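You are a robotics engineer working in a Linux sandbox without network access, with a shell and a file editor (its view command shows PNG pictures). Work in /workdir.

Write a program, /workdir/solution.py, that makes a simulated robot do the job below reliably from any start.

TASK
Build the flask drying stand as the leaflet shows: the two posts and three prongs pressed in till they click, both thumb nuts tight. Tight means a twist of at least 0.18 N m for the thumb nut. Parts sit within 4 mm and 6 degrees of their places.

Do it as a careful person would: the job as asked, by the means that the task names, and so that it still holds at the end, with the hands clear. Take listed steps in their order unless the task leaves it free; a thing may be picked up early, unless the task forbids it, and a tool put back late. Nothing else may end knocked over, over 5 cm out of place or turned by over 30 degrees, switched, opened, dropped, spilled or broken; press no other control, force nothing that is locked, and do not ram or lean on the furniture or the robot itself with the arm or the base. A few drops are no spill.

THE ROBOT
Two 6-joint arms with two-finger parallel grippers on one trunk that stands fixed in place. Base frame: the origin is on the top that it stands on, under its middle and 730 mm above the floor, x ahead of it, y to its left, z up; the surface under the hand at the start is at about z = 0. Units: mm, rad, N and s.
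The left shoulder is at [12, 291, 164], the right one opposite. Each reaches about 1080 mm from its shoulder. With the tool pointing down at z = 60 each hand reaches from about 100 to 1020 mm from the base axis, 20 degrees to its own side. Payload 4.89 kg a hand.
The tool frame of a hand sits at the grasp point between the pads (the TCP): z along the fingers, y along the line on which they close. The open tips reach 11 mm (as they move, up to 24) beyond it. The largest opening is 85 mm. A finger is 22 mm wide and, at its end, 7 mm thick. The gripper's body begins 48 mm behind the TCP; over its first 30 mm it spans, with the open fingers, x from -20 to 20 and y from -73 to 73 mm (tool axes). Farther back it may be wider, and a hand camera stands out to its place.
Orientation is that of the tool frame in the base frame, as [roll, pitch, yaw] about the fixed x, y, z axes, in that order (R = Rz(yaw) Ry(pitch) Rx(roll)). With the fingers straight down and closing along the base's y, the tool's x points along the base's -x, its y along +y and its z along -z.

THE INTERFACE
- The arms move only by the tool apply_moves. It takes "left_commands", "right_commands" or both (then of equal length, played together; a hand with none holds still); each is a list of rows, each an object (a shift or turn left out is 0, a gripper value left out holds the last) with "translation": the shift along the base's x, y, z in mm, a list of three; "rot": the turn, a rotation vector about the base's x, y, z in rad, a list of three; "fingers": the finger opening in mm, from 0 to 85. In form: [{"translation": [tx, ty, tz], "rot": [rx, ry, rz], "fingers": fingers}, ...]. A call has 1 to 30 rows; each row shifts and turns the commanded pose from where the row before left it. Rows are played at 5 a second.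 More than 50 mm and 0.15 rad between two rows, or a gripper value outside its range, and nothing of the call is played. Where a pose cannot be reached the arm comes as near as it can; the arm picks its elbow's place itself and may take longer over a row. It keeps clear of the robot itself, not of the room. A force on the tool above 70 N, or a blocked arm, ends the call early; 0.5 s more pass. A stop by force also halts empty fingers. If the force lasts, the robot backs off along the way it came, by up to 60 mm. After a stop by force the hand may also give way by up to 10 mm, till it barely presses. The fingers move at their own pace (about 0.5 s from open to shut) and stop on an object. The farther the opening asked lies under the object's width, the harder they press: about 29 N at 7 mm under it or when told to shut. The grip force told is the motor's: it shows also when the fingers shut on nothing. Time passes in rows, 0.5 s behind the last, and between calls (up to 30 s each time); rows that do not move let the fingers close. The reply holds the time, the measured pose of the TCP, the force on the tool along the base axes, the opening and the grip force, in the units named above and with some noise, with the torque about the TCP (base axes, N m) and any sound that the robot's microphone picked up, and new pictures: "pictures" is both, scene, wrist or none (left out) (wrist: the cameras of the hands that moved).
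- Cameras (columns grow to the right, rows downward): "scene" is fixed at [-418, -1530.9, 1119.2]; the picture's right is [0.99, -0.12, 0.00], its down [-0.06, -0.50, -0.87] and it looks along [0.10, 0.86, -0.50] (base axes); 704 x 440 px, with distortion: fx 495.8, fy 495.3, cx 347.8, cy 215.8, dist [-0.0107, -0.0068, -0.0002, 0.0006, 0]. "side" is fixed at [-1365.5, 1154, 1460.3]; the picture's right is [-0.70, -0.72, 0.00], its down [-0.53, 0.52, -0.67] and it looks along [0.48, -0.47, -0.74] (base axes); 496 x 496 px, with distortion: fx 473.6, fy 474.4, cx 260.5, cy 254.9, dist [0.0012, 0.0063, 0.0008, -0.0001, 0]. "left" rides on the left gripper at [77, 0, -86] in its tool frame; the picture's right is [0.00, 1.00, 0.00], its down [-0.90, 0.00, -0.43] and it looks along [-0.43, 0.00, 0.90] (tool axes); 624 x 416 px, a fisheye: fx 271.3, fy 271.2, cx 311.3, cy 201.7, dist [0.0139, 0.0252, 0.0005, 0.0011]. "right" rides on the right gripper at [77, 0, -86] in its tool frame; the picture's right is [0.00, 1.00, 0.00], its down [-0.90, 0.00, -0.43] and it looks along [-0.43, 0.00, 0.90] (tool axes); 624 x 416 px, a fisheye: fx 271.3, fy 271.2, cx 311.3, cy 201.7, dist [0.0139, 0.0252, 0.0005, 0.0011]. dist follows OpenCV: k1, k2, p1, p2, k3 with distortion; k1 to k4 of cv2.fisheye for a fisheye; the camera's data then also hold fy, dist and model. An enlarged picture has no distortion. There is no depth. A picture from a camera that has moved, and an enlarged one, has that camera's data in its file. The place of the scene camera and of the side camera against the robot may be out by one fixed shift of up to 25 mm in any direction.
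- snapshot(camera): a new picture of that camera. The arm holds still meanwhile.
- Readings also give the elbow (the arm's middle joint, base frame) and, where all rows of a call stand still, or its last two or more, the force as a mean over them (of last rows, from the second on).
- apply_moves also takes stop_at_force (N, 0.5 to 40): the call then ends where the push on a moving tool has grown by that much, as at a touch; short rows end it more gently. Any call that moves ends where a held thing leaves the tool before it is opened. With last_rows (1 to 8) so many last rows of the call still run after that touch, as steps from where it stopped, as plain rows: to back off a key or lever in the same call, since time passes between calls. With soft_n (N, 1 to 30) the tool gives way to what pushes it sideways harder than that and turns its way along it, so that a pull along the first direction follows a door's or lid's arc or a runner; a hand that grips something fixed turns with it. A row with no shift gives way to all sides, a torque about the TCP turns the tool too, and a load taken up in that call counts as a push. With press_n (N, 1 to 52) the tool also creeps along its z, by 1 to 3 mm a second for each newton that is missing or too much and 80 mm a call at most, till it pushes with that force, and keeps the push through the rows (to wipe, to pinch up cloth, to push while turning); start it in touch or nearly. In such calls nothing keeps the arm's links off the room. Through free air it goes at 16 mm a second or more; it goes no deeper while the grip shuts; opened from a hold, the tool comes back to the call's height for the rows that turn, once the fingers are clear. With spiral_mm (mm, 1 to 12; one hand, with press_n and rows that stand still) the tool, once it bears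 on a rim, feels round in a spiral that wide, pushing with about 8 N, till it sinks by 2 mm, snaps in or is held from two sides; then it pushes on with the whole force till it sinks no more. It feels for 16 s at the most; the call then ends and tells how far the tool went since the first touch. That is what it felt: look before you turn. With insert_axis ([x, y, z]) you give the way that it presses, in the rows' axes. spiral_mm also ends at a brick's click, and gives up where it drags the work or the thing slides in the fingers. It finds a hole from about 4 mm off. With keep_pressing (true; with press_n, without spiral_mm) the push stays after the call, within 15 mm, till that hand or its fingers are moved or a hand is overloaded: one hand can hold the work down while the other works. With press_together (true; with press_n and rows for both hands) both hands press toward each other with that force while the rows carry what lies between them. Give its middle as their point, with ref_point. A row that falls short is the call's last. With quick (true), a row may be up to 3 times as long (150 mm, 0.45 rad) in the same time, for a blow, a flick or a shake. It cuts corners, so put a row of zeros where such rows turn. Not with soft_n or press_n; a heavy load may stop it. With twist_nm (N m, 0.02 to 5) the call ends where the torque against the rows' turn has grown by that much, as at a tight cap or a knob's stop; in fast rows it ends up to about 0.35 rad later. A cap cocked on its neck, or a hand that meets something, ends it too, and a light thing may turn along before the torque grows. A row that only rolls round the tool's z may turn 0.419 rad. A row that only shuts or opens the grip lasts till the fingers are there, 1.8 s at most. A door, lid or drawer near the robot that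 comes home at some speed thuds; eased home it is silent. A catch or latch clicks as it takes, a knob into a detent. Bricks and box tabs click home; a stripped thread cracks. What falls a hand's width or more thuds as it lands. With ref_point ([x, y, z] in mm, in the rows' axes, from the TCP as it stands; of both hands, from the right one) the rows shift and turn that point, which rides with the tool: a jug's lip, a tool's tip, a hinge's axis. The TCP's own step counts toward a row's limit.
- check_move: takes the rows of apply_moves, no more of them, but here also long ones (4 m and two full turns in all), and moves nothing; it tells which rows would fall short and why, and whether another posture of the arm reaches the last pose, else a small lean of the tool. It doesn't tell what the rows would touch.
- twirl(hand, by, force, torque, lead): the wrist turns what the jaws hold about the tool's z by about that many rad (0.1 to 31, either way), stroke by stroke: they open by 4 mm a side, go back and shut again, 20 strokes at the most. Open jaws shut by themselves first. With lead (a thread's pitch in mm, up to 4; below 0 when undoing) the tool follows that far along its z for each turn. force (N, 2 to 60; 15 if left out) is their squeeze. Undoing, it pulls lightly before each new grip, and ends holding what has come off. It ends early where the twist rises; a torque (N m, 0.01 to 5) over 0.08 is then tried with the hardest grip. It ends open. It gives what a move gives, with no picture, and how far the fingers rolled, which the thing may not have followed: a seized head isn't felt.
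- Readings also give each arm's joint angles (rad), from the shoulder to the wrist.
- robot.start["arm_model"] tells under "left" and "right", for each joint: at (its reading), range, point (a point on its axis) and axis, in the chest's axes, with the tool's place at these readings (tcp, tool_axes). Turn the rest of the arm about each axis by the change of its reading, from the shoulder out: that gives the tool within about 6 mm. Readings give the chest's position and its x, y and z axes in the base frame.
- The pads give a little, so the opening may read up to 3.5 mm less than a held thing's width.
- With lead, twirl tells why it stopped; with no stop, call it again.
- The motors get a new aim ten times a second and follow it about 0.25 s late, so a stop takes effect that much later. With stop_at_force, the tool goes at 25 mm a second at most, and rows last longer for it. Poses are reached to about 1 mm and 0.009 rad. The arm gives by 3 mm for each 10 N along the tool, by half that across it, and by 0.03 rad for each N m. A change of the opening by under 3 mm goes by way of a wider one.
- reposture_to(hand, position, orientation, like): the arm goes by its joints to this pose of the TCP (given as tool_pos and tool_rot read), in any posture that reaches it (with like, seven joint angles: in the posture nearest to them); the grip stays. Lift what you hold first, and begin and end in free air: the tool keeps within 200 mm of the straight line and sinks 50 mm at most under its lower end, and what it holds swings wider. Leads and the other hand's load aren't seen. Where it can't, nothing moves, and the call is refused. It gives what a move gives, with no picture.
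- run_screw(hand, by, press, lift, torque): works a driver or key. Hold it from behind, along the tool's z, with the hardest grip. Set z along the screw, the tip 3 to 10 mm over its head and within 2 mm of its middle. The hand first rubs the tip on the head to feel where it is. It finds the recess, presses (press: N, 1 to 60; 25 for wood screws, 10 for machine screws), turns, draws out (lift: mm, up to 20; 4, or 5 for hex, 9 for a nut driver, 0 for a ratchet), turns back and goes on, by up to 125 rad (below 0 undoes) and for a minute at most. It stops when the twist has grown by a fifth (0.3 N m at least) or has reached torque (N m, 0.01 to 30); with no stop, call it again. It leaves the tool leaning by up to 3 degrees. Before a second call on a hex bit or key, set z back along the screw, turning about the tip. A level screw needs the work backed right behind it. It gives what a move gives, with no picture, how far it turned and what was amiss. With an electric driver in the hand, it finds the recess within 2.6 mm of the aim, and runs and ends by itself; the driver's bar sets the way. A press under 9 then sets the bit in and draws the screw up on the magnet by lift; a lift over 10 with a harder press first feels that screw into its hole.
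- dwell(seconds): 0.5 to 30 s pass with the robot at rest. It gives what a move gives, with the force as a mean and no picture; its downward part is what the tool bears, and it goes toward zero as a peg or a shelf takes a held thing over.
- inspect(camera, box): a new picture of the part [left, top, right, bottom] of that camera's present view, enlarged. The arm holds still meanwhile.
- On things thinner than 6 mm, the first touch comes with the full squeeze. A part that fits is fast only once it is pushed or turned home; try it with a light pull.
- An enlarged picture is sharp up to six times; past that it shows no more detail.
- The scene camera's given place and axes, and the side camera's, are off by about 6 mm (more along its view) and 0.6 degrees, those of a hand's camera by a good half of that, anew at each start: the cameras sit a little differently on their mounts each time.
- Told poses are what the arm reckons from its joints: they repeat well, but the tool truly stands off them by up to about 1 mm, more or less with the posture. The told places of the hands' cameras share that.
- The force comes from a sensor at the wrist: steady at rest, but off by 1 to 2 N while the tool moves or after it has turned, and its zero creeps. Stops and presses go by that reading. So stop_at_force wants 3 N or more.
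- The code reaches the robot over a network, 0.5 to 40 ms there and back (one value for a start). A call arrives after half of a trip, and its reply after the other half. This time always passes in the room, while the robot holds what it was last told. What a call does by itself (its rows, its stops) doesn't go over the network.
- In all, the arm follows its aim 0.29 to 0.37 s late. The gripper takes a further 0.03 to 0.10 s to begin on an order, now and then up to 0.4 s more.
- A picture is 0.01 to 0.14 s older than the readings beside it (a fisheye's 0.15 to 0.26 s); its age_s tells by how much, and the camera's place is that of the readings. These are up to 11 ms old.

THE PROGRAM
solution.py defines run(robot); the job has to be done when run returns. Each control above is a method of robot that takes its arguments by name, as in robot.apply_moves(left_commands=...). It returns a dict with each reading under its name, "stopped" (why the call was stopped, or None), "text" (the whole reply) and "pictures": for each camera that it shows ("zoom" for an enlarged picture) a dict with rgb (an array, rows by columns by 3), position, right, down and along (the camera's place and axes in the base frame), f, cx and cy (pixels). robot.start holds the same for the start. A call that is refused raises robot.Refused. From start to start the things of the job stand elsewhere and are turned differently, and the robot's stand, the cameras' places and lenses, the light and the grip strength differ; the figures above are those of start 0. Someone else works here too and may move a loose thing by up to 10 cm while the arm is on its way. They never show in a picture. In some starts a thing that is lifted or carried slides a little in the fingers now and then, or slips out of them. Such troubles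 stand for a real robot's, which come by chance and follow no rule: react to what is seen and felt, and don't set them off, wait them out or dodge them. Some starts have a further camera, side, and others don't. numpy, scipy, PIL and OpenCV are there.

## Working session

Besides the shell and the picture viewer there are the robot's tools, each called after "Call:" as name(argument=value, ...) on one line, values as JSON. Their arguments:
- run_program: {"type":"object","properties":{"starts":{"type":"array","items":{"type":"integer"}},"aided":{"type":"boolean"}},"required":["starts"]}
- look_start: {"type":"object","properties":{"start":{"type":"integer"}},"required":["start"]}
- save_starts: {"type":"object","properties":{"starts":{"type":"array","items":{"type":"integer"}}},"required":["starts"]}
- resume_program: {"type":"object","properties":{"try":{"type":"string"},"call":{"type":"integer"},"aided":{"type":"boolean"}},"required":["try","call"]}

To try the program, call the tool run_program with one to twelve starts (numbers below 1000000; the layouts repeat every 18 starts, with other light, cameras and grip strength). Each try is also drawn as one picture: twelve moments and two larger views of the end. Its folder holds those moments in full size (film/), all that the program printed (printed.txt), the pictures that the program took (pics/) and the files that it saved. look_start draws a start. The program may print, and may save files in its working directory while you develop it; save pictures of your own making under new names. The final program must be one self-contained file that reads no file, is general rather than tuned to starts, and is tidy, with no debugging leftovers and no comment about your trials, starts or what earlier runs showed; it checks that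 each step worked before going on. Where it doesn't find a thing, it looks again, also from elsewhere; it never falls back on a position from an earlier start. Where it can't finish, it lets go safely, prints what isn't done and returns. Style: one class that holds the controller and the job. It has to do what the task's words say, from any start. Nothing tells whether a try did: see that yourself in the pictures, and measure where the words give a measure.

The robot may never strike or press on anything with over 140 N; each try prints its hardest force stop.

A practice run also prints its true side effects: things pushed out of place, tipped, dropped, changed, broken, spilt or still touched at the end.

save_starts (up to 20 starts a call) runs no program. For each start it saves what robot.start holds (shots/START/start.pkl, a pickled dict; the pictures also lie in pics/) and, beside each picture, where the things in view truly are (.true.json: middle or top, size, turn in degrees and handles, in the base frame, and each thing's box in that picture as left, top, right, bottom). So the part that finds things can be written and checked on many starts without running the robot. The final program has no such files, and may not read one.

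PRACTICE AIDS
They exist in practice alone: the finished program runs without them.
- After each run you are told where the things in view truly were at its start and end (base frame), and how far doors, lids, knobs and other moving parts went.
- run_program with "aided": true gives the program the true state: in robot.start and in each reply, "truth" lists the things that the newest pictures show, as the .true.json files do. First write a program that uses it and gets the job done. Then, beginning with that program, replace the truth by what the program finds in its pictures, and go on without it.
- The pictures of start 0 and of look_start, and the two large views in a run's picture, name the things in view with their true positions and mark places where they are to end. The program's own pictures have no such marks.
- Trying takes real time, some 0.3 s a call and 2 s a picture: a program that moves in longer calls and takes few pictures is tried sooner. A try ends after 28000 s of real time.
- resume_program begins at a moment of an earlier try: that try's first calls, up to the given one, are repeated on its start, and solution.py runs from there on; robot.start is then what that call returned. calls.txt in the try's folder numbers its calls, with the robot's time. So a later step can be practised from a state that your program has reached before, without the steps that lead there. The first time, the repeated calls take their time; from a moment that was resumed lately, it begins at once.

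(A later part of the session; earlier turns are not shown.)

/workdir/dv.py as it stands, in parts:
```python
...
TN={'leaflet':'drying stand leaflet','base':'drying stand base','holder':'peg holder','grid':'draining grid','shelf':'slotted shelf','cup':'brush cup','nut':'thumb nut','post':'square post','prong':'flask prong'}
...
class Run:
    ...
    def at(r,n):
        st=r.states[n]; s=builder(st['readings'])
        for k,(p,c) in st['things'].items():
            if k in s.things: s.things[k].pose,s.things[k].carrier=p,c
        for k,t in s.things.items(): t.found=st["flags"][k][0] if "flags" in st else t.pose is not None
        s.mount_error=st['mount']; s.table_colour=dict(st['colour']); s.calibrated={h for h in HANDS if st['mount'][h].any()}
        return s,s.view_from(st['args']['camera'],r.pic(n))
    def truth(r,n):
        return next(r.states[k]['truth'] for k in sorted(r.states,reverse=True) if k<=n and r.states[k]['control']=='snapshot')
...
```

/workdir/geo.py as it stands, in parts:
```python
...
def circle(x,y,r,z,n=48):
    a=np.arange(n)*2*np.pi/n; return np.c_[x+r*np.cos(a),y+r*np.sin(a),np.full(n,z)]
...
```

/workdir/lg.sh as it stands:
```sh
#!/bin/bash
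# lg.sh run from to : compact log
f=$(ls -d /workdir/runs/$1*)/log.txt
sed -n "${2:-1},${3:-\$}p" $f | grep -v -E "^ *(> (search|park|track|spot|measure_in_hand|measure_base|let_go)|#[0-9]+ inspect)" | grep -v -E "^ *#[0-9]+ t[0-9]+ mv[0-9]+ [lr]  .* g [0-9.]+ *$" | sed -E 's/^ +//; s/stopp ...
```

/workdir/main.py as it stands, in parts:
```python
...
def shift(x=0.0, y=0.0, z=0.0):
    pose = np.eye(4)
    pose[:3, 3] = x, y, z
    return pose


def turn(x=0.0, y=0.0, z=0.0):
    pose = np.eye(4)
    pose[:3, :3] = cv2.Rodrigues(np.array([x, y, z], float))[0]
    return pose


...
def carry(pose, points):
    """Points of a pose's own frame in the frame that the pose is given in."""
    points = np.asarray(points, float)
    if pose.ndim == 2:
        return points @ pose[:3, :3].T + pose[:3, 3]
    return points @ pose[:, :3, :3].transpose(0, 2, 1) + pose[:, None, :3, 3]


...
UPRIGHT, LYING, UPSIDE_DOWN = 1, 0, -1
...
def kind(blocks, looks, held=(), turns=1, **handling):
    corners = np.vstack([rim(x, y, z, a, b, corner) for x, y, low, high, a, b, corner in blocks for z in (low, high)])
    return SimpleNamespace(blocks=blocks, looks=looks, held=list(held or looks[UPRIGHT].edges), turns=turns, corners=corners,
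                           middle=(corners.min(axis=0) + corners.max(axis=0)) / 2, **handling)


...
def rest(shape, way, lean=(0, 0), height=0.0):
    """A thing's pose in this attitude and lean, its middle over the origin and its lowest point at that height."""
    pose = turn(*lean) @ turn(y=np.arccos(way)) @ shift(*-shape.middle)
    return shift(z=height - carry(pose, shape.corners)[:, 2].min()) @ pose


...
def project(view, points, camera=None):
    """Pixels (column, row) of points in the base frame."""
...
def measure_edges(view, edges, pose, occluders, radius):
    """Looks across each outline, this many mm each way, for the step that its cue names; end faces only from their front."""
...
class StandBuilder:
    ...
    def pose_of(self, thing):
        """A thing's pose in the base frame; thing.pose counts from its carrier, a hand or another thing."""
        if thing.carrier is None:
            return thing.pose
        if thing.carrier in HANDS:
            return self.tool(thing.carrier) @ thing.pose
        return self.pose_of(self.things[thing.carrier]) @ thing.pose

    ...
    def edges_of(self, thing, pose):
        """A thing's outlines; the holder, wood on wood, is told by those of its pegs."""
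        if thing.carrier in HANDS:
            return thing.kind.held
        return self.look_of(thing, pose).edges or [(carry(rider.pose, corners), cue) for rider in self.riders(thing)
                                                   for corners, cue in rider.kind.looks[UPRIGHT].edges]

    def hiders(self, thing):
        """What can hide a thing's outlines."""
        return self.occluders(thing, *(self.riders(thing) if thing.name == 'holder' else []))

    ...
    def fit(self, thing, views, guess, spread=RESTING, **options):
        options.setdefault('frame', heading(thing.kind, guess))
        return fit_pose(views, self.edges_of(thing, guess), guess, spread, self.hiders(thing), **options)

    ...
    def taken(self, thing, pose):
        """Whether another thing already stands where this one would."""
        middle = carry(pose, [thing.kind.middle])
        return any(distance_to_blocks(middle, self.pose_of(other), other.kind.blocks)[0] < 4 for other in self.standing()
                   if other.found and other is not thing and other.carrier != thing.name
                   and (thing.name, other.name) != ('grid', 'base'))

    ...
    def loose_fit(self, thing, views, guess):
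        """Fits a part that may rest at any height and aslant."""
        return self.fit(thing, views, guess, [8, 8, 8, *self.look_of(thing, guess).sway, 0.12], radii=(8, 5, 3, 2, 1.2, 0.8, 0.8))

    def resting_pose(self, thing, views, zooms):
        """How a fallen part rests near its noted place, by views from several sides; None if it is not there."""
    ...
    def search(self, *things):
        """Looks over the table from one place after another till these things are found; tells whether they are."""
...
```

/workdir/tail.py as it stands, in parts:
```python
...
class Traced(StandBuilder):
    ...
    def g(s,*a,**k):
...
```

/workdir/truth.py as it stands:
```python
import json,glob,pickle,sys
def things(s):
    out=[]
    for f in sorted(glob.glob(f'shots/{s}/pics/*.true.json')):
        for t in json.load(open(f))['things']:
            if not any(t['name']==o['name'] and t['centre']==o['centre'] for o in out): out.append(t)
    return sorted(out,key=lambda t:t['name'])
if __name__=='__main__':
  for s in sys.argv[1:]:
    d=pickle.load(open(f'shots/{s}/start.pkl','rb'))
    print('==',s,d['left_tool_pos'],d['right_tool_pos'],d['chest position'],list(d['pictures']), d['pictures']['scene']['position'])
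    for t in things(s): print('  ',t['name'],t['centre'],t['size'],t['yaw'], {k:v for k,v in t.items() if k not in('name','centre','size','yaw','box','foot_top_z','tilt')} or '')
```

View /workdir/runs/020_start57/film.png

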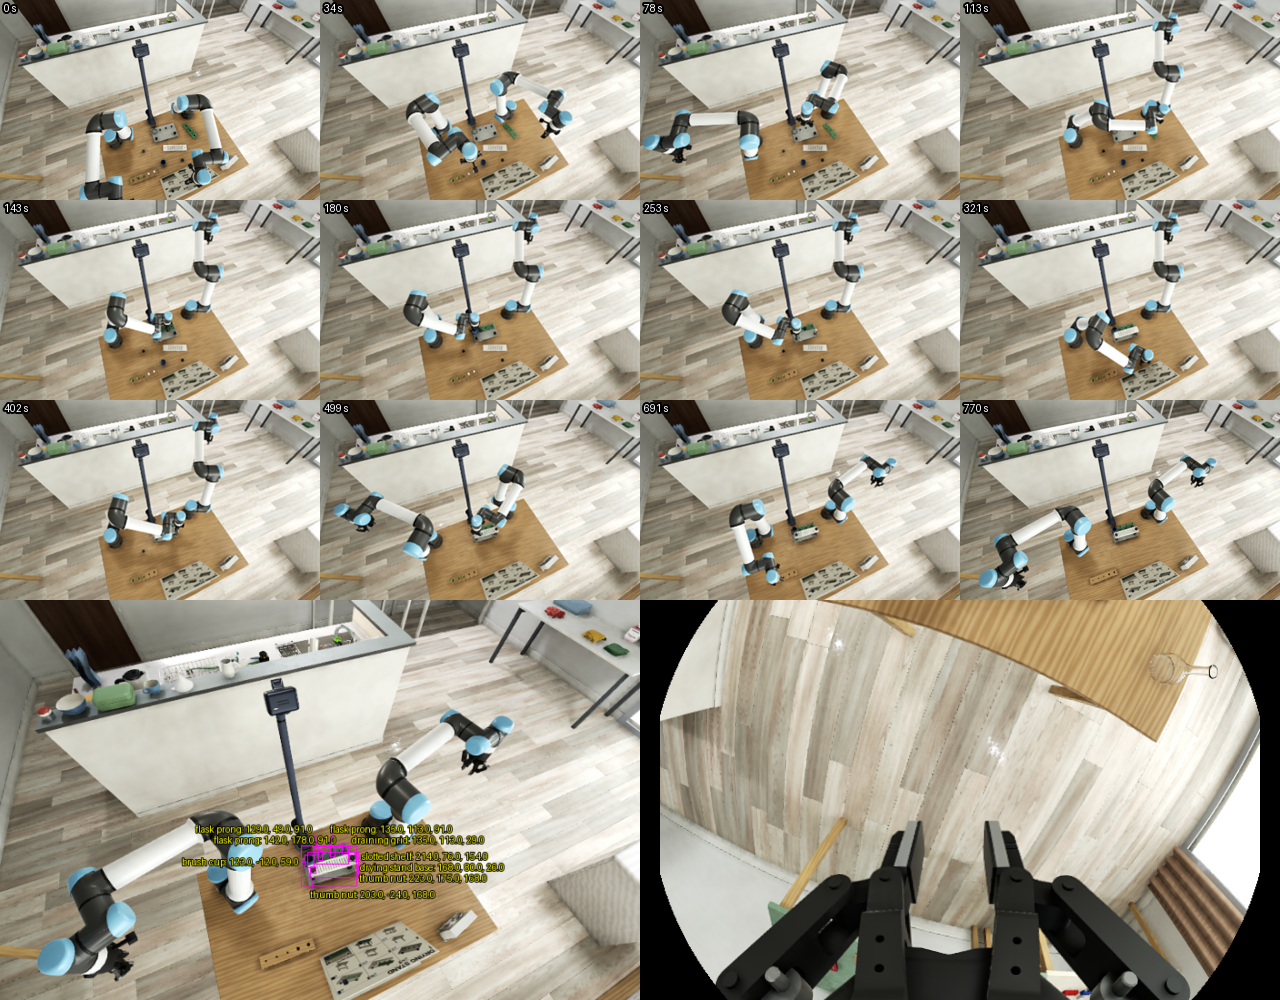

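```bash
cd /workdir; W=190 ./lg.sh 020_start55 1 60; ls runs/020_start57
```

```text
#6 snapshot left 
cand leaflet (None,) [(0.9, 644.0, -10.0), (0.65, 653.0, -22.0), (0.64, 661.0, -8.0)]
< spot True at [644.2 -10.3 135. ] yaw -89.2 tilt 0.0 | TRUE d [7.2 -4.3 2. ] yaw -89.0 tilt 0 
cand base (None,) [(0.96, 363.0, 95.0), (0.71, 360.0, 84.0), (0.62, 341.0, 79.0)]
fit base q 0.95 seen 1.00 moved [-1.99 -1.11 -0.5 ] [1. -3. 10.] 
< spot True at [361.2 93.5 26. ] yaw -95.1 tilt 0.0 | TRUE d [8.2 -1.5 -0. ] yaw -95.0 tilt 0 
cand holder (None,) [(0.96, 454.0, -222.0), (0.74, 491.0, -365.0), (0.68, 480.0, -317.0)]
fit holder q 0.89 seen 1.00 moved [0.85 -1.88 -0.85] [-4. -4. 10.] 
< spot True at [454.4 -223.8 9.5] yaw -75.9 tilt 0.0 
> calibrate left
#11 snapshot left 
cand base (130,) [(0.96, 361.0, 94.0), (0.66, 403.0, 30.0), (0.65, 385.0, 27.0)]
#14 snapshot left 
cand base (130,) [(0.96, 355.0, 104.0), (0.66, 361.0, 88.0), (0.65, 361.0, 161.0)]
#17 snapshot left 
cand base (130,) [(0.96, 344.0, 97.0), (0.66, 280.0, 22.0), (0.65, 288.0, 60.0)]
#20 snapshot left 
cand base (130,) [(0.96, 345.0, 90.0), (0.61, 367.0, 25.0), (0.6, 335.0, 14.0)]
#23 snapshot left 
cand base (130,) [(0.96, 359.0, 87.0), (0.66, 371.0, 90.0), (0.65, 381.0, 20.0)]
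fit base q 0.56 seen 1.00 moved [-4.85 5.69 0. ] [1. -1. 3.] mount [-7. 3.21 -0.55 10.44 1.77 0.93]
> lose base
< EXC calibrate RuntimeError('the views of the base from the left hand do not agree')
#28 snapshot left 
cand base (None,) [(0.96, 358.0, 88.0), (0.7, 372.0, 92.0), (0.63, 380.0, 22.0)]
fit base q 0.97 seen 1.00 moved [-0.94 -0.05 -0.11] [-2. -3. -3.] 
< spot True at [357.2 87.7 26. ] yaw -95.1 tilt 0.0 | TRUE d [4.2 -7.3 0. ] yaw -95.0 tilt 0 
> calibrate left
#31 snapshot left 
cand base (130,) [(0.96, 359.0, 87.0), (0.62, 380.0, 22.0), (0.57, 374.0, 88.0)]
#34 snapshot left 
calls.txt
film
film.png
log.txt
marks.pkl
pics
printed.txt
solution.py
states.pkl
```

```bash
cd /workdir && n=$(grep -n "install post 1" runs/020_start58/log.txt | head -1 | cut -d: -f1); W=170 ./lg.sh 020_start58 $n $((n+75)) | head -60; echo ======; n=$(grep -n "install cup" runs/020_start65/log.txt | head -1 | cut -d: -f1); W=170 ./lg.sh 020_start65 $n $((n+110)) | head -70
```

```text
> install post 1
> pick post 1
plan post 1 ('left', array([405., -170., 115.]), 'tilt 0', 'cost 0.3') 0.2s
#116 snapshot left 
fit post 1 q 0.86 seen 1.00 moved [-0.15 0.29 0.09] [-0. -1. 7.] 
< track True at [404.8 -169.7 78.1] yaw -74.2 tilt 0.0 | TRUE d [-0.2 -0.7 0.1] yaw -75.0 tilt 0 
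#119 snapshot left 
fit post 1 q 0.85 seen 1.00 moved [-0.29 0.16 0.17] [0. 1. -3.] 
< track True at [404.6 -169.5 78.3] yaw -74.4 tilt 0.0 | TRUE d [-0.4 -0.5 0.3] yaw -75.0 tilt 0 
> grasp post 1 left
#123 t198 mv19 l {'stop_at_force': 7} [404.6, -169.1, 114.4] F [-0.3, 0.4, 0.7] Tz 0.02 g 31.7 
#126 t203 mv4 l [404.8, -169.0, 317.9] F [0.0, 0.3, -0.3] Tz -0.01 g 0.0 HEARD thud
> bring post 1 left
#127 t203 mv11 l [404.4, -169.0, 318.0] F [-0.4, 0.7, 0.3] Tz 0.02 g 0.0 STOP the held thing left the tool; the commanded pose is now the measured one 
< EXC bring RuntimeError('a move ended early: the held thing left the tool; the commanded pose is now the measured one')
< EXC install RuntimeError('a move ended early: the held thing left the tool; the commanded pose is now the measured one')
> lose post 1
> install post 1
> pick post 1
#130 snapshot left 
> in_place post 1
fit post 1 q 0.07 seen 1.00 moved [-0.71 -0.18 0. ] [0. -0. -0.] 
< in_place False at [404.4 -169.5 73. ] yaw -74.4 tilt 0.2 | TRUE d [-6.6 21.5 -8. ] yaw -75.0 tilt 19 
> glimpse post 1
cand post 1 () [(0.96, 380.0, -391.0), (0.96, 408.0, -90.0), (0.96, 415.0, -207.0)]
< glimpse (array([424., -228., 97.]), 1)
> examine post 1
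#133 snapshot left 
#136 snapshot left 
#139 snapshot left 
#142 snapshot left 
cand post 1 (45,) [(0.92, 439.0, -266.0), (0.92, 439.0, -266.0), (0.92, 423.0, -232.0)]
cand post 1 (45,) [(0.34, 476.0, -150.0), (0.33, 343.0, -237.0), (0.33, 379.0, -179.0)]
< examine True at [419.5 -230.6 77.3] yaw -164.2 tilt 3.3 | TRUE d [-1.5 -4.6 -0.7] yaw -75.0 tilt 7 
plan post 1 None 0.7s
< pick False
> shift_aside post 1
> pick post 1
plan post 1 None 0.5s
< pick False
> pick post 1
plan post 1 None 0.5s
< pick False
> pick post 1
plan post 1 None 0.5s
< pick False
> pick post 1
plan post 1 None 0.5s
< pick False
> pick post 1
plan post 1 None 0.5s
< pick False
> pick post 1
plan post 1 None 0.5s
======
> install cup
> pick cup
plan cup ('right', array([467., -578., 60.]), 'tilt 0', 'cost 0.4') 0.8s
#103 snapshot right 
fit cup q 0.96 seen 1.00 moved [-5.36 -0.62 0.24] [-0. -0. 24.] 
< track True at [461.3 -578.2 35.1] yaw 1.1 tilt 0.0 | TRUE d [1.3 0.8 0.1] yaw -159.0 tilt 0 
#106 snapshot right 
fit cup q 0.78 seen 1.00 moved [-0.08 0.34 -0.04] [-0. 0. -16.] 
< track True at [461.2 -577.9 35.1] yaw -1.2 tilt 0.0 | TRUE d [1.2 1.1 0.1] yaw -159.0 tilt 0 
> grasp cup right
#111 t169 mv12 r {'stop_at_force': 7} [461.7, -577.6, 59.5] F [-0.1, -0.5, 0.5] Tz 0.0 g 66.7 
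> bring cup right
#115 t177 mv25 r [498.5, -356.9, 268.3] F [-0.4, -0.2, -1.7] Tz 0.03 g 0.0 STOP the held thing left the tool; the commanded pose is now the measured one 
< EXC bring RuntimeError('a move ended early: the held thing left the tool; the commanded pose is now the measured one')
< EXC install RuntimeError('a move ended early: the held thing left the tool; the commanded pose is now the measured one')
> lose cup
> install cup
> pick cup
#118 snapshot right 
> in_place cup
< in_place False at [498.1 -357.1 35.1] yaw 43.0 tilt 0.4 | TRUE d [-38.9 91.9 11.1] yaw -60.0 tilt 90 
> glimpse cup
cand cup () [(0.97, 566.0, -429.0), (0.97, 510.0, -466.0), (0.97, 564.0, -423.0)]
< glimpse (array([540., -448., 24.]), 0)
> examine cup
#120 snapshot right 
#123 snapshot right 
#126 snapshot right 
#129 snapshot right 
cand cup (45,) [(0.79, 538.0, -456.0), (0.71, 537.0, -458.0), (0.68, 558.0, -454.0)]
cand cup (45,) [(0.97, 509.0, -467.0), (0.93, 508.0, -467.0), (0.92, 564.0, -433.0)]
cand cup (45,) [(0.78, 535.0, -459.0), (0.72, 531.0, -471.0), (0.72, 535.0, -460.0)]
< examine False at [498.1 -357.1 35.1] yaw 43.0 tilt 0.4 | TRUE d [-38.9 91.9 11.1] yaw -60.0 tilt 90 
#132 snapshot right 
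> in_place cup
< in_place False at [498.1 -357.1 35.1] yaw 43.0 tilt 0.4 | TRUE d [-38.9 91.9 11.1] yaw -60.0 tilt 90 
> glimpse cup
cand cup () [(0.97, 509.0, -459.0), (0.97, 509.0, -467.0), (0.97, 559.0, -421.0)]
< glimpse None
#134 snapshot right 
> in_place cup
< in_place False at [498.1 -357.1 35.1] yaw 43.0 tilt 0.4 | TRUE d [-38.9 91.9 11.1] yaw -60.0 tilt 90 
> glimpse cup
cand cup () [(0.97, 563.0, -418.0), (0.97, 563.0, -427.0), (0.97, 509.0, -466.0)]
< glimpse None
#137 snapshot right 
> in_place cup
< in_place False at [498.1 -357.1 35.1] yaw 43.0 tilt 0.4 | TRUE d [-38.9 91.9 11.1] yaw -60.0 tilt 90 
> glimpse cup
cand cup () [(0.96, 567.0, -427.0), (0.96, 509.0, -435.0), (0.92, 511.0, -463.0)]
< glimpse None
#140 snapshot right 
> in_place cup
< in_place False at [498.1 -357.1 35.1] yaw 43.0 tilt 0.4 | TRUE d [-38.9 91.9 11.1] yaw -60.0 tilt 90 
> glimpse cup
cand cup () [(0.45, 524.0, -402.0), (0.44, 531.0, -403.0), (0.44, 74.0, -21.0)]
< glimpse None
#144 snapshot left 
> in_place cup
< in_place False at [498.1 -357.1 35.1] yaw 43.0 tilt 0.4 | TRUE d [-38.9 91.9 11.1] yaw -60.0 tilt 90 
> glimpse cup
cand cup () [(0.91, 567.0, -421.0), (0.86, 536.0, -493.0), (0.85, 518.0, -411.0)]
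< glimpse None
#147 snapshot left 
> in_place cup
< in_place False at [498.1 -357.1 35.1] yaw 43.0 tilt 0.4 | TRUE d [-38.9 91.9 11.1] yaw -60.0 tilt 90 
> glimpse cup
cand cup () [(0.47, 67.0, 7.0), (0.45, 57.0, -38.0), (0.45, 23.0, 15.0)]
< glimpse None
#150 snapshot right 
```

```bash
cd /workdir && cat > sh2.py <<'E'
# sh2.py run n1 n2 ... : montage of pictures (zooms allowed), 312 px tall cells
from dv import *
R=Run(sys.argv[1]); ims=[]
for n in map(int,sys.argv[2:]):
    im=cv2.imread(R.files[n]); k=416/max(im.shape[0],im.shape[1]*416/624); im=cv2.resize(im,None,fx=k,fy=k,interpolation=cv2.INTER_AREA); cv2.putText(im,str(n),(5,20),0,0.7,(0,0,255),2); ims.append(im[:416,:624])
h=[np.pad(i,((0,416-i.shape[0]),(0,0),(0,0))) for i in ims]; rows=[[]]
for i in h:
    if sum(j.shape[1] for j in rows[-1])+i.shape[1]>1700: rows.append([])
    rows[-1].append(i)
rows=[np.hstack(r) for r in rows]; W=max(r.shape[1] for r in rows)
cv2.imwrite('v/a.png',np.vstack([np.pad(r,((0,0),(0,W-r.shape[1]),(0,0))) for r in rows]))
E
python3 sh2.py 020_start65 121 124 127 130 && cp v/a.png v/b.png && python3 sh2.py 020_start58 134 137 140 143
```

```text
(no output)
```

View /workdir/v/b.png

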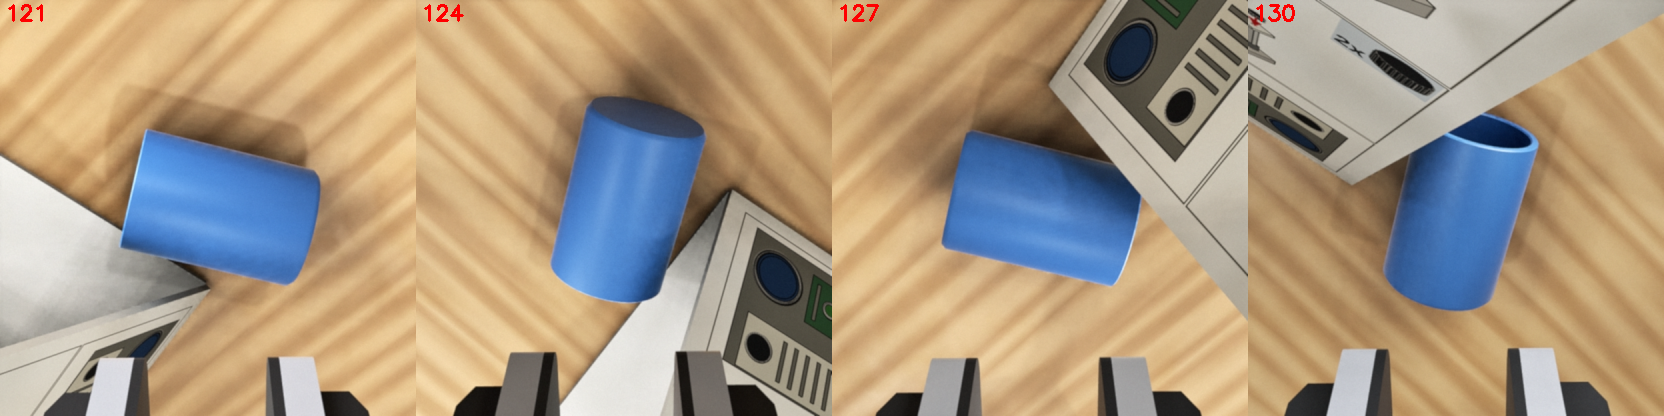

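View /workdir/v/a.png

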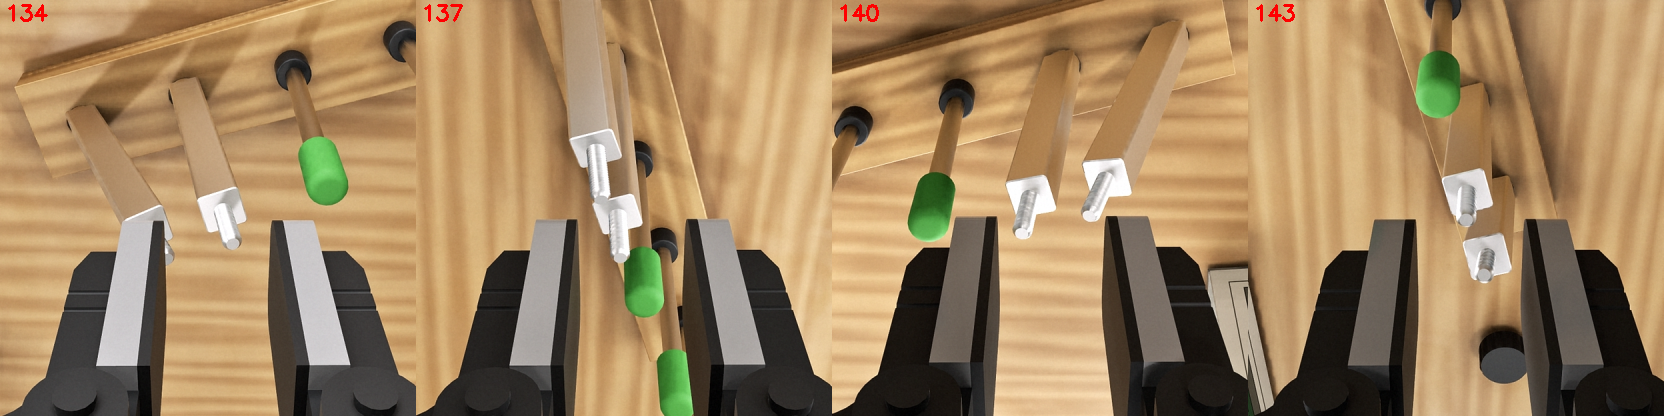

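```bash
cd /workdir && for d in runs/020_*; do grep -n -B3 "STOP.*held thing left" $d/log.txt | grep -E "STOP.*held|thud|> (bring|grasp)" | sed -E 's/ +/ /g; s/ F \[.*\] Tz [-0-9.]+//; s/stopped in (row [0-9]+).*measured one/\1/' | sed "s|^|${d: -2} |" ; grep -E "< (examine|in_place) True" $d/log.txt | sed -E 's/ +/ /g' | cut -c1-130; done; echo; grep -h "measure_in_hand.*inhand" runs/020_*/log.txt | wc -l
```

```text
54 147: #78 t127 mv5 r [180.3, 262.2, 230.7] g 0.0 STOP row 5 HEARD thud
54 468: #224 t340 mv5 l [514.6, 388.8, 231.2] g 0.0 STOP row 5 
 < examine True at [142.9 253.4 5.1] yaw -90.7 tilt 0.0 | TRUE d [-0.1 1.4 0.1] yaw -91.0 tilt 0 
 < examine True at [525.4 380.2 4.8] yaw -123.1 tilt 0.0 | TRUE d [ 0.4 -0.8 -0.2] yaw -123.0 tilt 0 
 < examine True at [84.6 30.9 8.3] yaw 4.3 tilt 0.0 | TRUE d [-0.4 -0.1 -0.7] yaw -146.0 tilt 0 
 < examine True at [84.6 30.7 8.3] yaw 1.1 tilt 0.0 | TRUE d [-0.4 -0.3 -0.7] yaw -146.0 tilt 0 
 < examine True at [84.4 30.9 8.4] yaw -0.6 tilt 0.0 | TRUE d [-0.6 -0.1 -0.6] yaw -146.0 tilt 0 
 < examine True at [84.6 30.8 8. ] yaw 1.9 tilt 0.0 | TRUE d [-0.4 -0.2 -1. ] yaw -146.0 tilt 0 
 < examine True at [84.6 31.1 8.1] yaw 0.5 tilt 0.0 | TRUE d [-0.4 0.1 -0.9] yaw -146.0 tilt 0 
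 < examine True at [84.6 30.9 8.2] yaw -1.5 tilt 0.0 | TRUE d [-0.4 -0.1 -0.8] yaw -146.0 tilt 0 
58 251- #126 t203 mv4 l [404.8, -169.0, 317.9] g 0.0 HEARD thud
58 252- > bring post 1 left
58 253: #127 t203 mv11 l [404.4, -169.0, 318.0] g 0.0 STOP row 1 
 < examine True at [ 419.5 -230.6 77.3] yaw -164.2 tilt 3.3 | TRUE d [-1.5 -4.6 -0.7] yaw -75.0 tilt 7 
61 285- #125 t198 mv4 r [280.4, 0.5, 318.7] g 7.7 HEARD thud
61 286- > bring post 1 right
61 287: #126 t200 mv4 r [299.3, 36.6, 321.0] g 0.0 STOP row 3 
61 477: #201 t314 mv5 l [376.7, 497.4, 183.6] g 0.0 STOP row 5 HEARD thud
 < in_place True at [279.9 -1.5 78.1] yaw -84.6 tilt 0.2 | TRUE d [-0.1 -0.5 0.1] yaw -84.0 tilt 0 
 < examine True at [382. 501.6 5. ] yaw 123.8 tilt 0.0 | TRUE d [ 0. -0.4 -0. ] yaw 124.0 tilt 0 
64 164: #85 t150 mv9 r [318.0, 159.6, 161.4] g 0.0 STOP row 5 HEARD thud
 < examine True at [331.5 158.5 41.1] yaw 95.8 tilt 25.9 | TRUE d [-0.5 -0.5 1.1] yaw -84.0 tilt 25 
 < in_place True at [317.9 158.7 29. ] yaw -93.4 tilt 0.0 | TRUE d [-0.1 -0.3 0. ] yaw -93.0 tilt 0 
 < in_place True at [311.4 93.8 91.3] yaw -94.1 tilt 0.1 | TRUE d [-1.6 -0.2 0.3] yaw -67.0 tilt 0 
65 227- > bring cup right
65 228: #115 t177 mv25 r [498.5, -356.9, 268.3] g 0.0 STOP row 10 

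185
```

```bash
cd /workdir && cat > ex.py <<'E'
# ex.py run n... : replay an examine (snapshots n...) offline, verbose
from dv import *
def load(key,ns):
    R=Run(key); views=[R.at(n)[1] for n in ns]; zooms=[R.at(n+1 if R.states.get(n+1,{}).get('control')=='inspect' else n)[1] for n in ns]
    return R,R.at(ns[0])[0],views,zooms
def tilt(P): return np.degrees(np.arccos(np.clip(P[2,2],-1,1)))
if __name__=='__main__':
    R,s,views,zooms=load(sys.argv[1],[int(a) for a in sys.argv[5:]]); th=s.things[sys.argv[2]]; th.pose=shift(float(sys.argv[3]),float(sys.argv[4]))
    lf=s.loose_fit
    def loud(t,v,g):
        f=lf(t,v,g); print('guess',carry(g,t.kind.middle).round(),'t%.0f'%tilt(g),g[:2,2].round(1),'->',carry(f.pose,t.kind.middle).round(1),'t%.0f q%.2f s%.2f e%.2f'%(tilt(f.pose),f.quality,f.seen,f.evidence),'taken' if s.taken(t,f.pose) else ''); return f
    s.loose_fit=loud
    P=s.resting_pose(th,views,zooms); print(P if P is None else (carry(P,th.kind.middle),tilt(P)))
    print([(t['centre'],t['tilt']) for t in R.truth(int(sys.argv[5])) if t['name']==TN[th.name.split()[0]]])
E
python3 ex.py 020_start65 cup 540 -448 120 123 126 129
```

```text
guess [ 538. -456.   35.] t0 [0. 0.] -> [ 539.1 -454.9   37.3] t0 q0.04 s1.00 e-0.73 
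guess [ 537. -458.   47.] t0 [0. 0.] -> [ 536.8 -457.1   43.2] t0 q0.04 s0.99 e-0.72 
guess [ 556. -454.   35.] t0 [0. 0.] -> [ 556.  -457.9   40. ] t0 q0.03 s0.97 e-0.72 
guess [ 538. -449.   24.] t90 [0.9 0.5] -> [ 538.6 -449.    23.9] t90 q0.51 s0.44 e0.09 
guess [ 538. -449.   24.] t90 [-0.9 -0.5] -> [ 538.2 -449.2   23.9] t90 q0.49 s0.57 e0.10 
guess [ 536. -450.   35.] t110 [-0.8 -0.5] -> [ 537.6 -448.7   25.7] t94 q0.32 s0.57 e-0.09 
guess [ 536. -450.   35.] t110 [0.8 0.5] -> [ 536.3 -450.1   28.5] t102 q0.24 s0.45 e-0.15 
guess [ 536. -450.   35.] t70 [0.8 0.5] -> [ 539.5 -447.8   28.2] t73 q0.26 s0.68 e-0.19 
guess [ 536. -450.   35.] t70 [-0.8 -0.5] -> [ 537.1 -448.9   26. ] t90 q0.47 s0.57 e0.08 
guess [ 535. -458.   35.] t180 [0. 0.] -> [ 532.5 -458.3   31.8] t180 q0.08 s0.95 e-0.30 
guess [ 530. -471.   35.] t180 [0. 0.] -> [ 533.4 -467.4   28.3] t180 q0.03 s0.95 e-0.36 
guess [ 535. -460.   47.] t180 [0. 0.] -> [ 535.5 -457.1   46.2] t180 q0.06 s0.94 e-0.32 
None
[([537.0, -449.0, 24.0], 90)]
```

```bash
cd /workdir && cat > ex2.py <<'E'
from ex import *
def show(s,th,P,zooms,radius=1.2,edges=None):
    ims=[]
    for z in zooms:
        im=np.clip(z.image*130,0,255).astype(np.uint8)[:,:,::-1].copy(); m=measure_edges(z,edges or s.edges_of(th,P),P,s.hiders(th),radius)
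        if m is not None:
            for p,t,f in zip(project(z,carry(P,m.spots)),m.target,m.found):
                cv2.circle(im,tuple(int(a) for a in p),2,(0,255,0) if f else (0,0,255),-1)
                if f: cv2.circle(im,tuple(int(a) for a in t),1,(255,0,255),-1)
        ims.append(cv2.resize(im,None,fx=416/im.shape[0],fy=416/im.shape[0]))
    return np.hstack(ims)
if __name__=='__main__':
    R,s,views,zooms=load('020_start65',[120,123,126,129]); th=s.things['cup']; th.pose=shift(540,-448)
    out=[]
    for y in (0.51,0.51+np.pi):
        g=shift(538,-449)@turn(z=y)@rest(th.kind,LYING); f=s.loose_fit(th,zooms,g); print(f.quality,f.seen); out.append(show(s,th,f.pose,zooms))
    cv2.imwrite('v/a.png',np.vstack(out))
E
python3 ex2.py
```

```text
0.5033267619517003 0.44495614035087716
0.4852941176470589 0.5666666666666667
```

View /workdir/v/a.png

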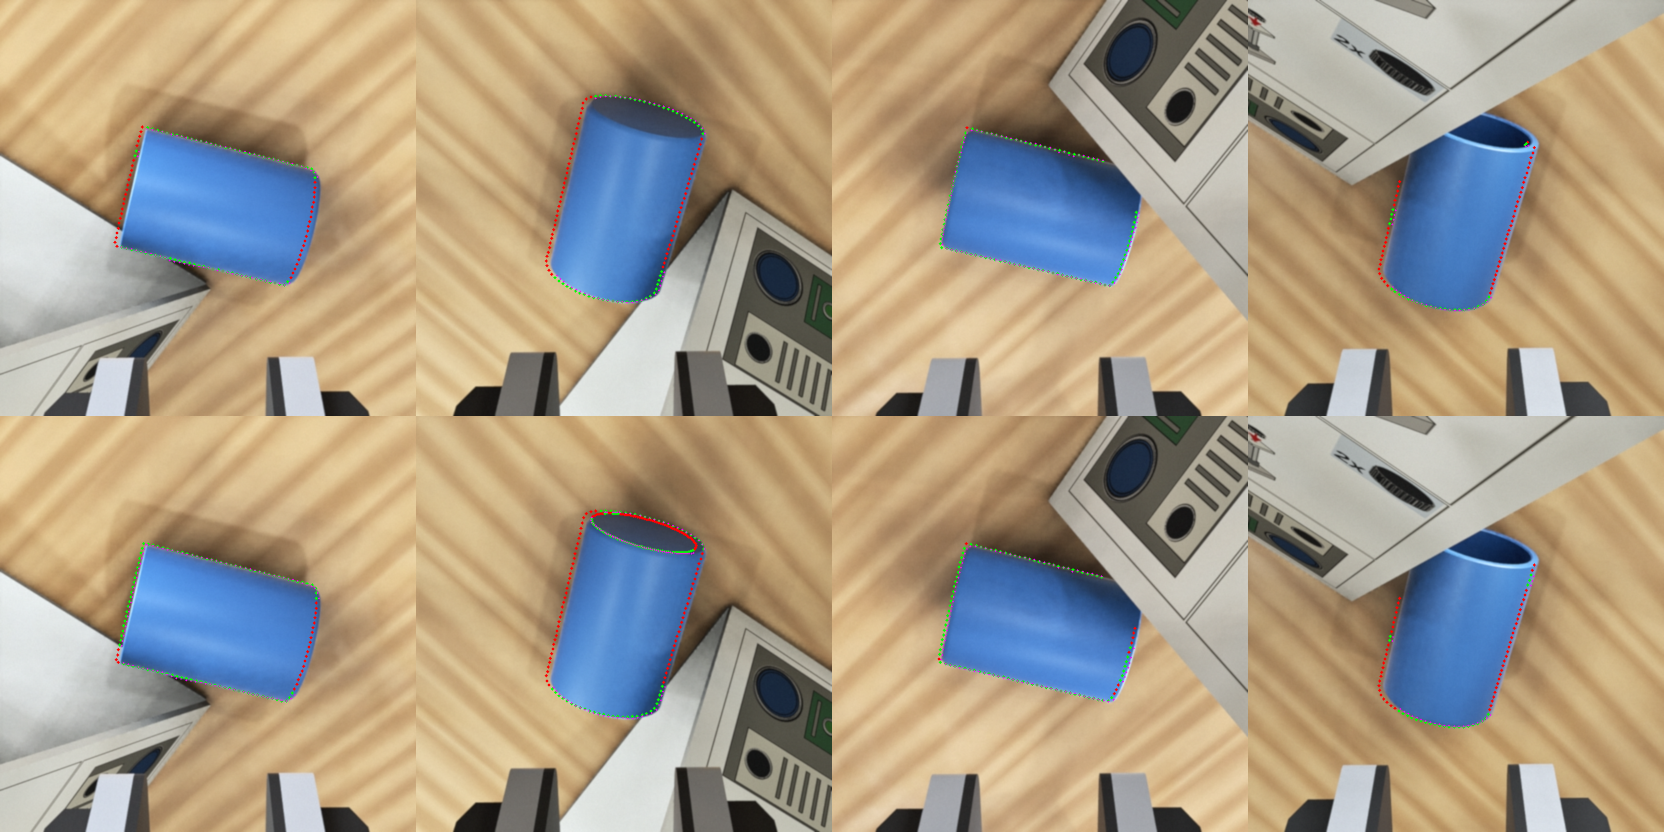

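```bash
cd /workdir && for d in runs/020_*; do echo -n "${d: -2} "; grep -E "mount|> calibrate" $d/log.txt | head -4 | sed -E 's/ +/ /g; s/moved.*mount//; s/> calibrate//; s/fit base//' | tr '\n' ' '; echo; done; W=150 ./lg.sh 020_start65 1 100 | grep -A14 "calibrate right" | grep -v snapshot
```

```text
54  left   q 0.95 seen 1.00  [ 2.99 1.17 -1.33 3.02 -4.93 3.83]  right   q 0.96 seen 1.00  [ 0.8 -1.2 2.5 -5.87 1.38 0.95] 
55  left   q 0.56 seen 1.00  [-7. 3.21 -0.55 10.44 1.77 0.93]  left   q 0.53 seen 1.00  [-4.84 5.49 -0.59 18.81 -2.16 -1.01] 
56  left   q 0.95 seen 1.00  [-0.38 -2.6 -9.97 -3.82 3.46 0.93]  right   q 0.95 seen 0.99  [-4.63 -0.01 6.79 -4.32 -4.18 0.7 ] 
57  right   q 0.93 seen 1.00  [ 1.16 2.32 -2.16 -1.96 -3.49 3.14]  left   q 0.95 seen 1.00  [ 1.65 1.61 4.04 0.46 -0.26 0.15] 
58  left   q 0.93 seen 1.00  [-0.98 -2.71 0.56 -5.73 -1.74 -4.04]  right   q 0.96 seen 1.00  [ 4.01 1.84 -4.94 1.97 5.91 3.6 ] 
59  right   q 0.95 seen 0.99  [-3.11 2.49 2.28 -1.64 -3.87 1.79]  left   q 0.94 seen 1.00  [0.02 2.29 3.93 1.39 0.38 1.45] 
60  right   q 0.97 seen 1.00  [-1.62 -1.02 -2.77 1.77 -3.47 -0.7 ]  left   q 0.96 seen 1.00  [-1.23 1.02 -2.4 -0.31 0.73 3.25] 
61  right   q 0.98 seen 1.00  [ 6.23 -3.16 -11.5 -0.64 6.32 -0.59]  left   q 0.96 seen 1.00  [ 1.29 1.42 -2.71 -3.92 3.78 7.25] 
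62  left   q 0.95 seen 1.00  [ 1.12 -1.96 0.02 -1.75 -9.87 1.7 ]  right   q 0.95 seen 1.00  [ 1.71 -0.04 -1.09 1.04 -2.35 1.27] 
63  left   q 0.97 seen 1.00  [ 0.13 -2.39 -0.51 -4.13 -1.69 5.16]  right   q 0.95 seen 1.00  [-2.87 1.53 3.65 -5.31 -1.55 -1.1 ] 
64  right   q 0.96 seen 0.99  [-4.94 3.26 6.89 5.69 -5.04 -2.26]  left   q 0.96 seen 1.00  [ 1.1 1.35 -5.29 1.42 -4.88 -0.94] 
65  right   q 0.94 seen 1.00  [-0.21 2.88 -1.3 8.36 -0.3 -1.96]  left   q 0.94 seen 1.00  [-3.03 2.23 0.59 6.97 -9.49 0.15] 
> calibrate right
cand base (130,) [(0.96, 272.0, -92.0), (0.74, 275.0, -103.0), (0.66, 364.0, -113.0)]
cand base (130,) [(0.96, 273.0, -92.0), (0.82, 272.0, -82.0), (0.68, 285.0, -160.0)]
cand base (130,) [(0.96, 270.0, -94.0), (0.64, 210.0, -63.0), (0.64, 204.0, -145.0)]
cand base (130,) [(0.96, 272.0, -91.0), (0.66, 226.0, -39.0), (0.59, 202.0, -73.0)]
cand base (130,) [(0.96, 272.0, -92.0), (0.63, 325.0, -105.0), (0.61, 281.0, -124.0)]
fit base q 0.94 seen 1.00 moved [0.43 -0.07 0. ] [0. -1. -3.] mount [-0.21 2.88 -1.3 8.36 -0.3 -1.96]
> calibrate left
cand base (130,) [(0.96, 277.0, -91.0), (0.67, 356.0, -99.0), (0.65, 291.0, -58.0)]
```

```bash
cd /workdir && python3 - <<'E'
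import re,glob,numpy as np
for d in sorted(glob.glob('runs/020_*')):
    hand=None; out={'left':[],'right':[]}
    for l in open(d+'/log.txt'):
        m=re.search(r'snapshot (\w+)',l)
        if m: hand=m.group(1)
        m=re.search(r'< track True.*TRUE d \[(.*?)\]',l)
        if m: out[hand].append(np.linalg.norm([float(x) for x in m.group(1).split()][:2]))
    print(d[-2:],{h:(len(v),round(float(np.median(v)),1),round(max(v),1)) for h,v in out.items() if v}, 'spirals',open(d+'/log.txt').read().count('spiral_mm'))
E
```

```text
54 {'left': (8, 0.7, np.float64(1.0)), 'right': (31, 1.4, np.float64(2.6))} spirals 2
55 {} spirals 0
56 {'right': (46, 0.6, np.float64(1.5))} spirals 0
57 {'left': (7, 0.8, np.float64(1.0)), 'right': (27, 1.0, np.float64(1.6))} spirals 2
58 {'left': (6, 0.8, np.float64(1.6)), 'right': (3, 0.9, np.float64(0.9))} spirals 0
59 {'left': (3, 0.4, np.float64(0.8)), 'right': (32, 0.6, np.float64(1.3))} spirals 0
60 {'left': (18, 1.2, np.float64(2.1)), 'right': (19, 0.9, np.float64(1.3))} spirals 0
61 {'left': (22, 0.8, np.float64(1.2)), 'right': (18, 0.8, np.float64(1.5))} spirals 0
62 {'left': (14, 0.5, np.float64(1.5)), 'right': (22, 0.7, np.float64(1.3))} spirals 1
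63 {'left': (18, 1.3, np.float64(1.8)), 'right': (19, 0.6, np.float64(1.4))} spirals 2
64 {'left': (6, 0.7, np.float64(1.6)), 'right': (39, 0.5, np.float64(1.4))} spirals 0
65 {'right': (5, 1.3, np.float64(1.6))} spirals 0
```

```bash
cd /workdir && n=$(grep -n "install nut 2" runs/020_start56/log.txt | head -1 | cut -d: -f1); W=150 ./lg.sh 020_start56 $n $((n+22)); echo =====; n=$(grep -n "examine True" runs/020_start64/log.txt | head -1 | cut -d: -f1); W=150 ./lg.sh 020_start64 $n $((n+36)); echo ====; n=$(grep -n "sits prong 3" runs/020_start64/log.txt | head -1 | cut -d: -f1); W=150 ./lg.sh 020_start64 $n $((n+8)); grep -h -A6 "> sits" runs/020_*/log.txt | grep -E "fit (grid|cup|post|shelf|nut|prong)" | awk '{k=$2; for(i=1;i<=NF;i++) if($i=="q") q=$(i+1); a[k]=a[k]" "q} END{for(k in a) print k,a[k]}'
```

```text
> install nut 2
> pick nut 2
plan nut 2 None 0.5s
< pick False
> shift_aside nut 2
> pick nut 2
plan nut 2 ('right', array([85., 31., 29.]), 'tilt 30', 'cost 5.7') 0.7s
#286 snapshot right 
fit nut 2 q 0.99 seen 1.00 moved [-0.41 0.13 0.04] [-0. 0. 6.] 
< track True at [84.2 31.1 9.1] yaw 0.3 tilt 0.0 | TRUE d [-0.8 0.1 0.1] yaw -146.0 tilt 0 
#289 snapshot right 
fit nut 2 q 0.55 seen 1.00 moved [-0.46 -0.39 0.05] [0. -0. -7.] 
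cand nut 2 (25,) [(0.94, 85.0, 33.0), (0.62, 87.0, 17.0), (0.52, 69.0, 31.0)]
fit nut 2 q 0.54 seen 1.00 moved [-1.49 -2.2 0.07] [-0. -0. 10.] 
=====
< examine True at [331.5 158.5 41.1] yaw 95.8 tilt 25.9 | TRUE d [-0.5 -0.5 1.1] yaw -84.0 tilt 25 
plan grid ('right', array([332., 159., 61.]), 'tilt 26', 'cost 2.3') 0.2s
#105 snapshot right 
fit grid q 1.00 seen 1.00 moved [-0.1 0.15 -0.26] [-0. -0. 0.] 
< track True at [331.4 158.6 40.9] yaw 95.8 tilt 25.9 | TRUE d [-0.6 -0.4 0.9] yaw -84.0 tilt 25 
#108 snapshot right 
fit grid q 1.00 seen 0.98 moved [0.15 -0.34 -0.08] [0. 0. 2.] 
< track True at [331.6 158.3 40.8] yaw 95.9 tilt 25.9 | TRUE d [-0.4 -0.7 0.8] yaw -84.0 tilt 25 
> grasp grid right
#113 t196 mv11 r {'stop_at_force': 7} [331.7, 158.8, 62.1] F [0.7, 0.2, 3.7] Tz 0.02 g 74.7 
< EXC grasp RuntimeError('the fingers did not close on the grid')
< EXC pick RuntimeError('the fingers did not close on the grid')
< EXC install RuntimeError('the fingers did not close on the grid')
> install grid
> pick grid
plan grid ('right', array([332., 158., 60.]), 'tilt 26', 'cost 2.3') 0.2s
#119 snapshot right 
fit grid q 0.27 seen 1.00 moved [-1.61 -3.7 -0.01] [-0. -0. -1.] 
cand grid (25,) [(0.81, 321.0, 159.0), (0.74, 320.0, 140.0), (0.73, 320.0, 177.0)]
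====
> sits prong 3 right
#541 snapshot right 
fit prong 3 q 0.49 seen 1.00 moved [0.47 -0.86 0.38] [-5. -3. 0.] 
< sits False
> lose prong 3
< EXC install RuntimeError('the prong 3 does not show on its seat')
> install prong 3
grid  0.99 1.00 1.00 1.00 1.00 1.00 0.99 1.00 1.00 1.00 1.00
shelf  0.99 0.93 0.96 0.97 0.90 0.96 0.92 0.97 0.96
nut  0.97 0.99 0.97 0.97 0.95 0.98 1.00 0.92 0.98 0.97 0.97 0.98 0.93 0.96 0.97 1.00 1.00 0.97
prong  0.68 0.65 0.55 0.56 0.55 0.74 0.70 0.66 0.65 0.71 0.68 0.55 0.61 0.63 0.58 0.68 0.56 0.65 0.63 0.53 0.61 0.71 0.56 0.66 0.71 0.58 0.49 0.62
cup  0.90 0.92 0.86 1.00 0.92 0.88 0.96 0.89 0.87 0.91
post  0.67 0.72 0.81 0.80 0.70 0.65 0.77 0.79 0.74 0.75 0.76 0.65 0.66 0.73 0.72 0.69 0.74 0.75
```

```bash
cd /workdir && sed -n '/#113 t196/,/#118/p' runs/020_start64/log.txt | cut -c1-170 | grep "#"; cat > ex3.py <<'E'
from ex2 import *
out=[]
for key,n,name in (('020_start56',290,'nut 2'),('020_start64',542,'prong 3'),('020_start64',109,'grid'),('020_start64',120,'grid')):
    R=Run(key); s,z=R.at(n); th=s.things[name]; f=s.fit(th,[z],s.pose_of(th)); print(f.quality); out.append(show(s,th,f.pose,[z],0.8))
cv2.imwrite('v/a.png',np.hstack(out))
E
python3 ex3.py
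```

```text
   #113 t196 mv11 r {'stop_at_force': 7} [331.7, 158.8, 62.1] F [0.7, 0.2, 3.7] Tz 0.02 g 74.7  
   #114 t198 mv2 r  [333.0, 158.4, 62.0] F [6.0, 0.1, 3.6] Tz -0.02 g 0.0  
   #115 t199 mv2 r  [332.8, 158.4, 62.3] F [-0.6, 0.1, 0.6] Tz 0.01 g 74.4  
   #116 t201 mv4 r  [330.6, 158.1, 102.8] F [-0.4, -0.3, -0.4] Tz -0.01 g 74.4  
#117 t203 mv5 r  [396.3, 164.7, 239.1] F [0.0, -0.1, 0.1] Tz -0.01 g 74.4  
  #118 t204 mv2 r  [396.2, 164.8, 238.9] F [-0.1, 0.1, -0.2] Tz 0.01 g 74.4  
0.5499999999999999
0.49166666666666675Traceback (most recent call last):
  File "/workdir/ex3.py", line 4, in <module>
    R=Run(key); s,z=R.at(n); th=s.things[name]; f=s.fit(th,[z],s.pose_of(th)); print(f.quality); out.append(show(s,th,f.pose,[z],0.8))
                    ~~~~^^^
  File "/workdir/dv.py", line 28, in at
    st=r.states[n]; s=builder(st['readings'])
       ~~~~~~~~^^^
KeyError: 109
```

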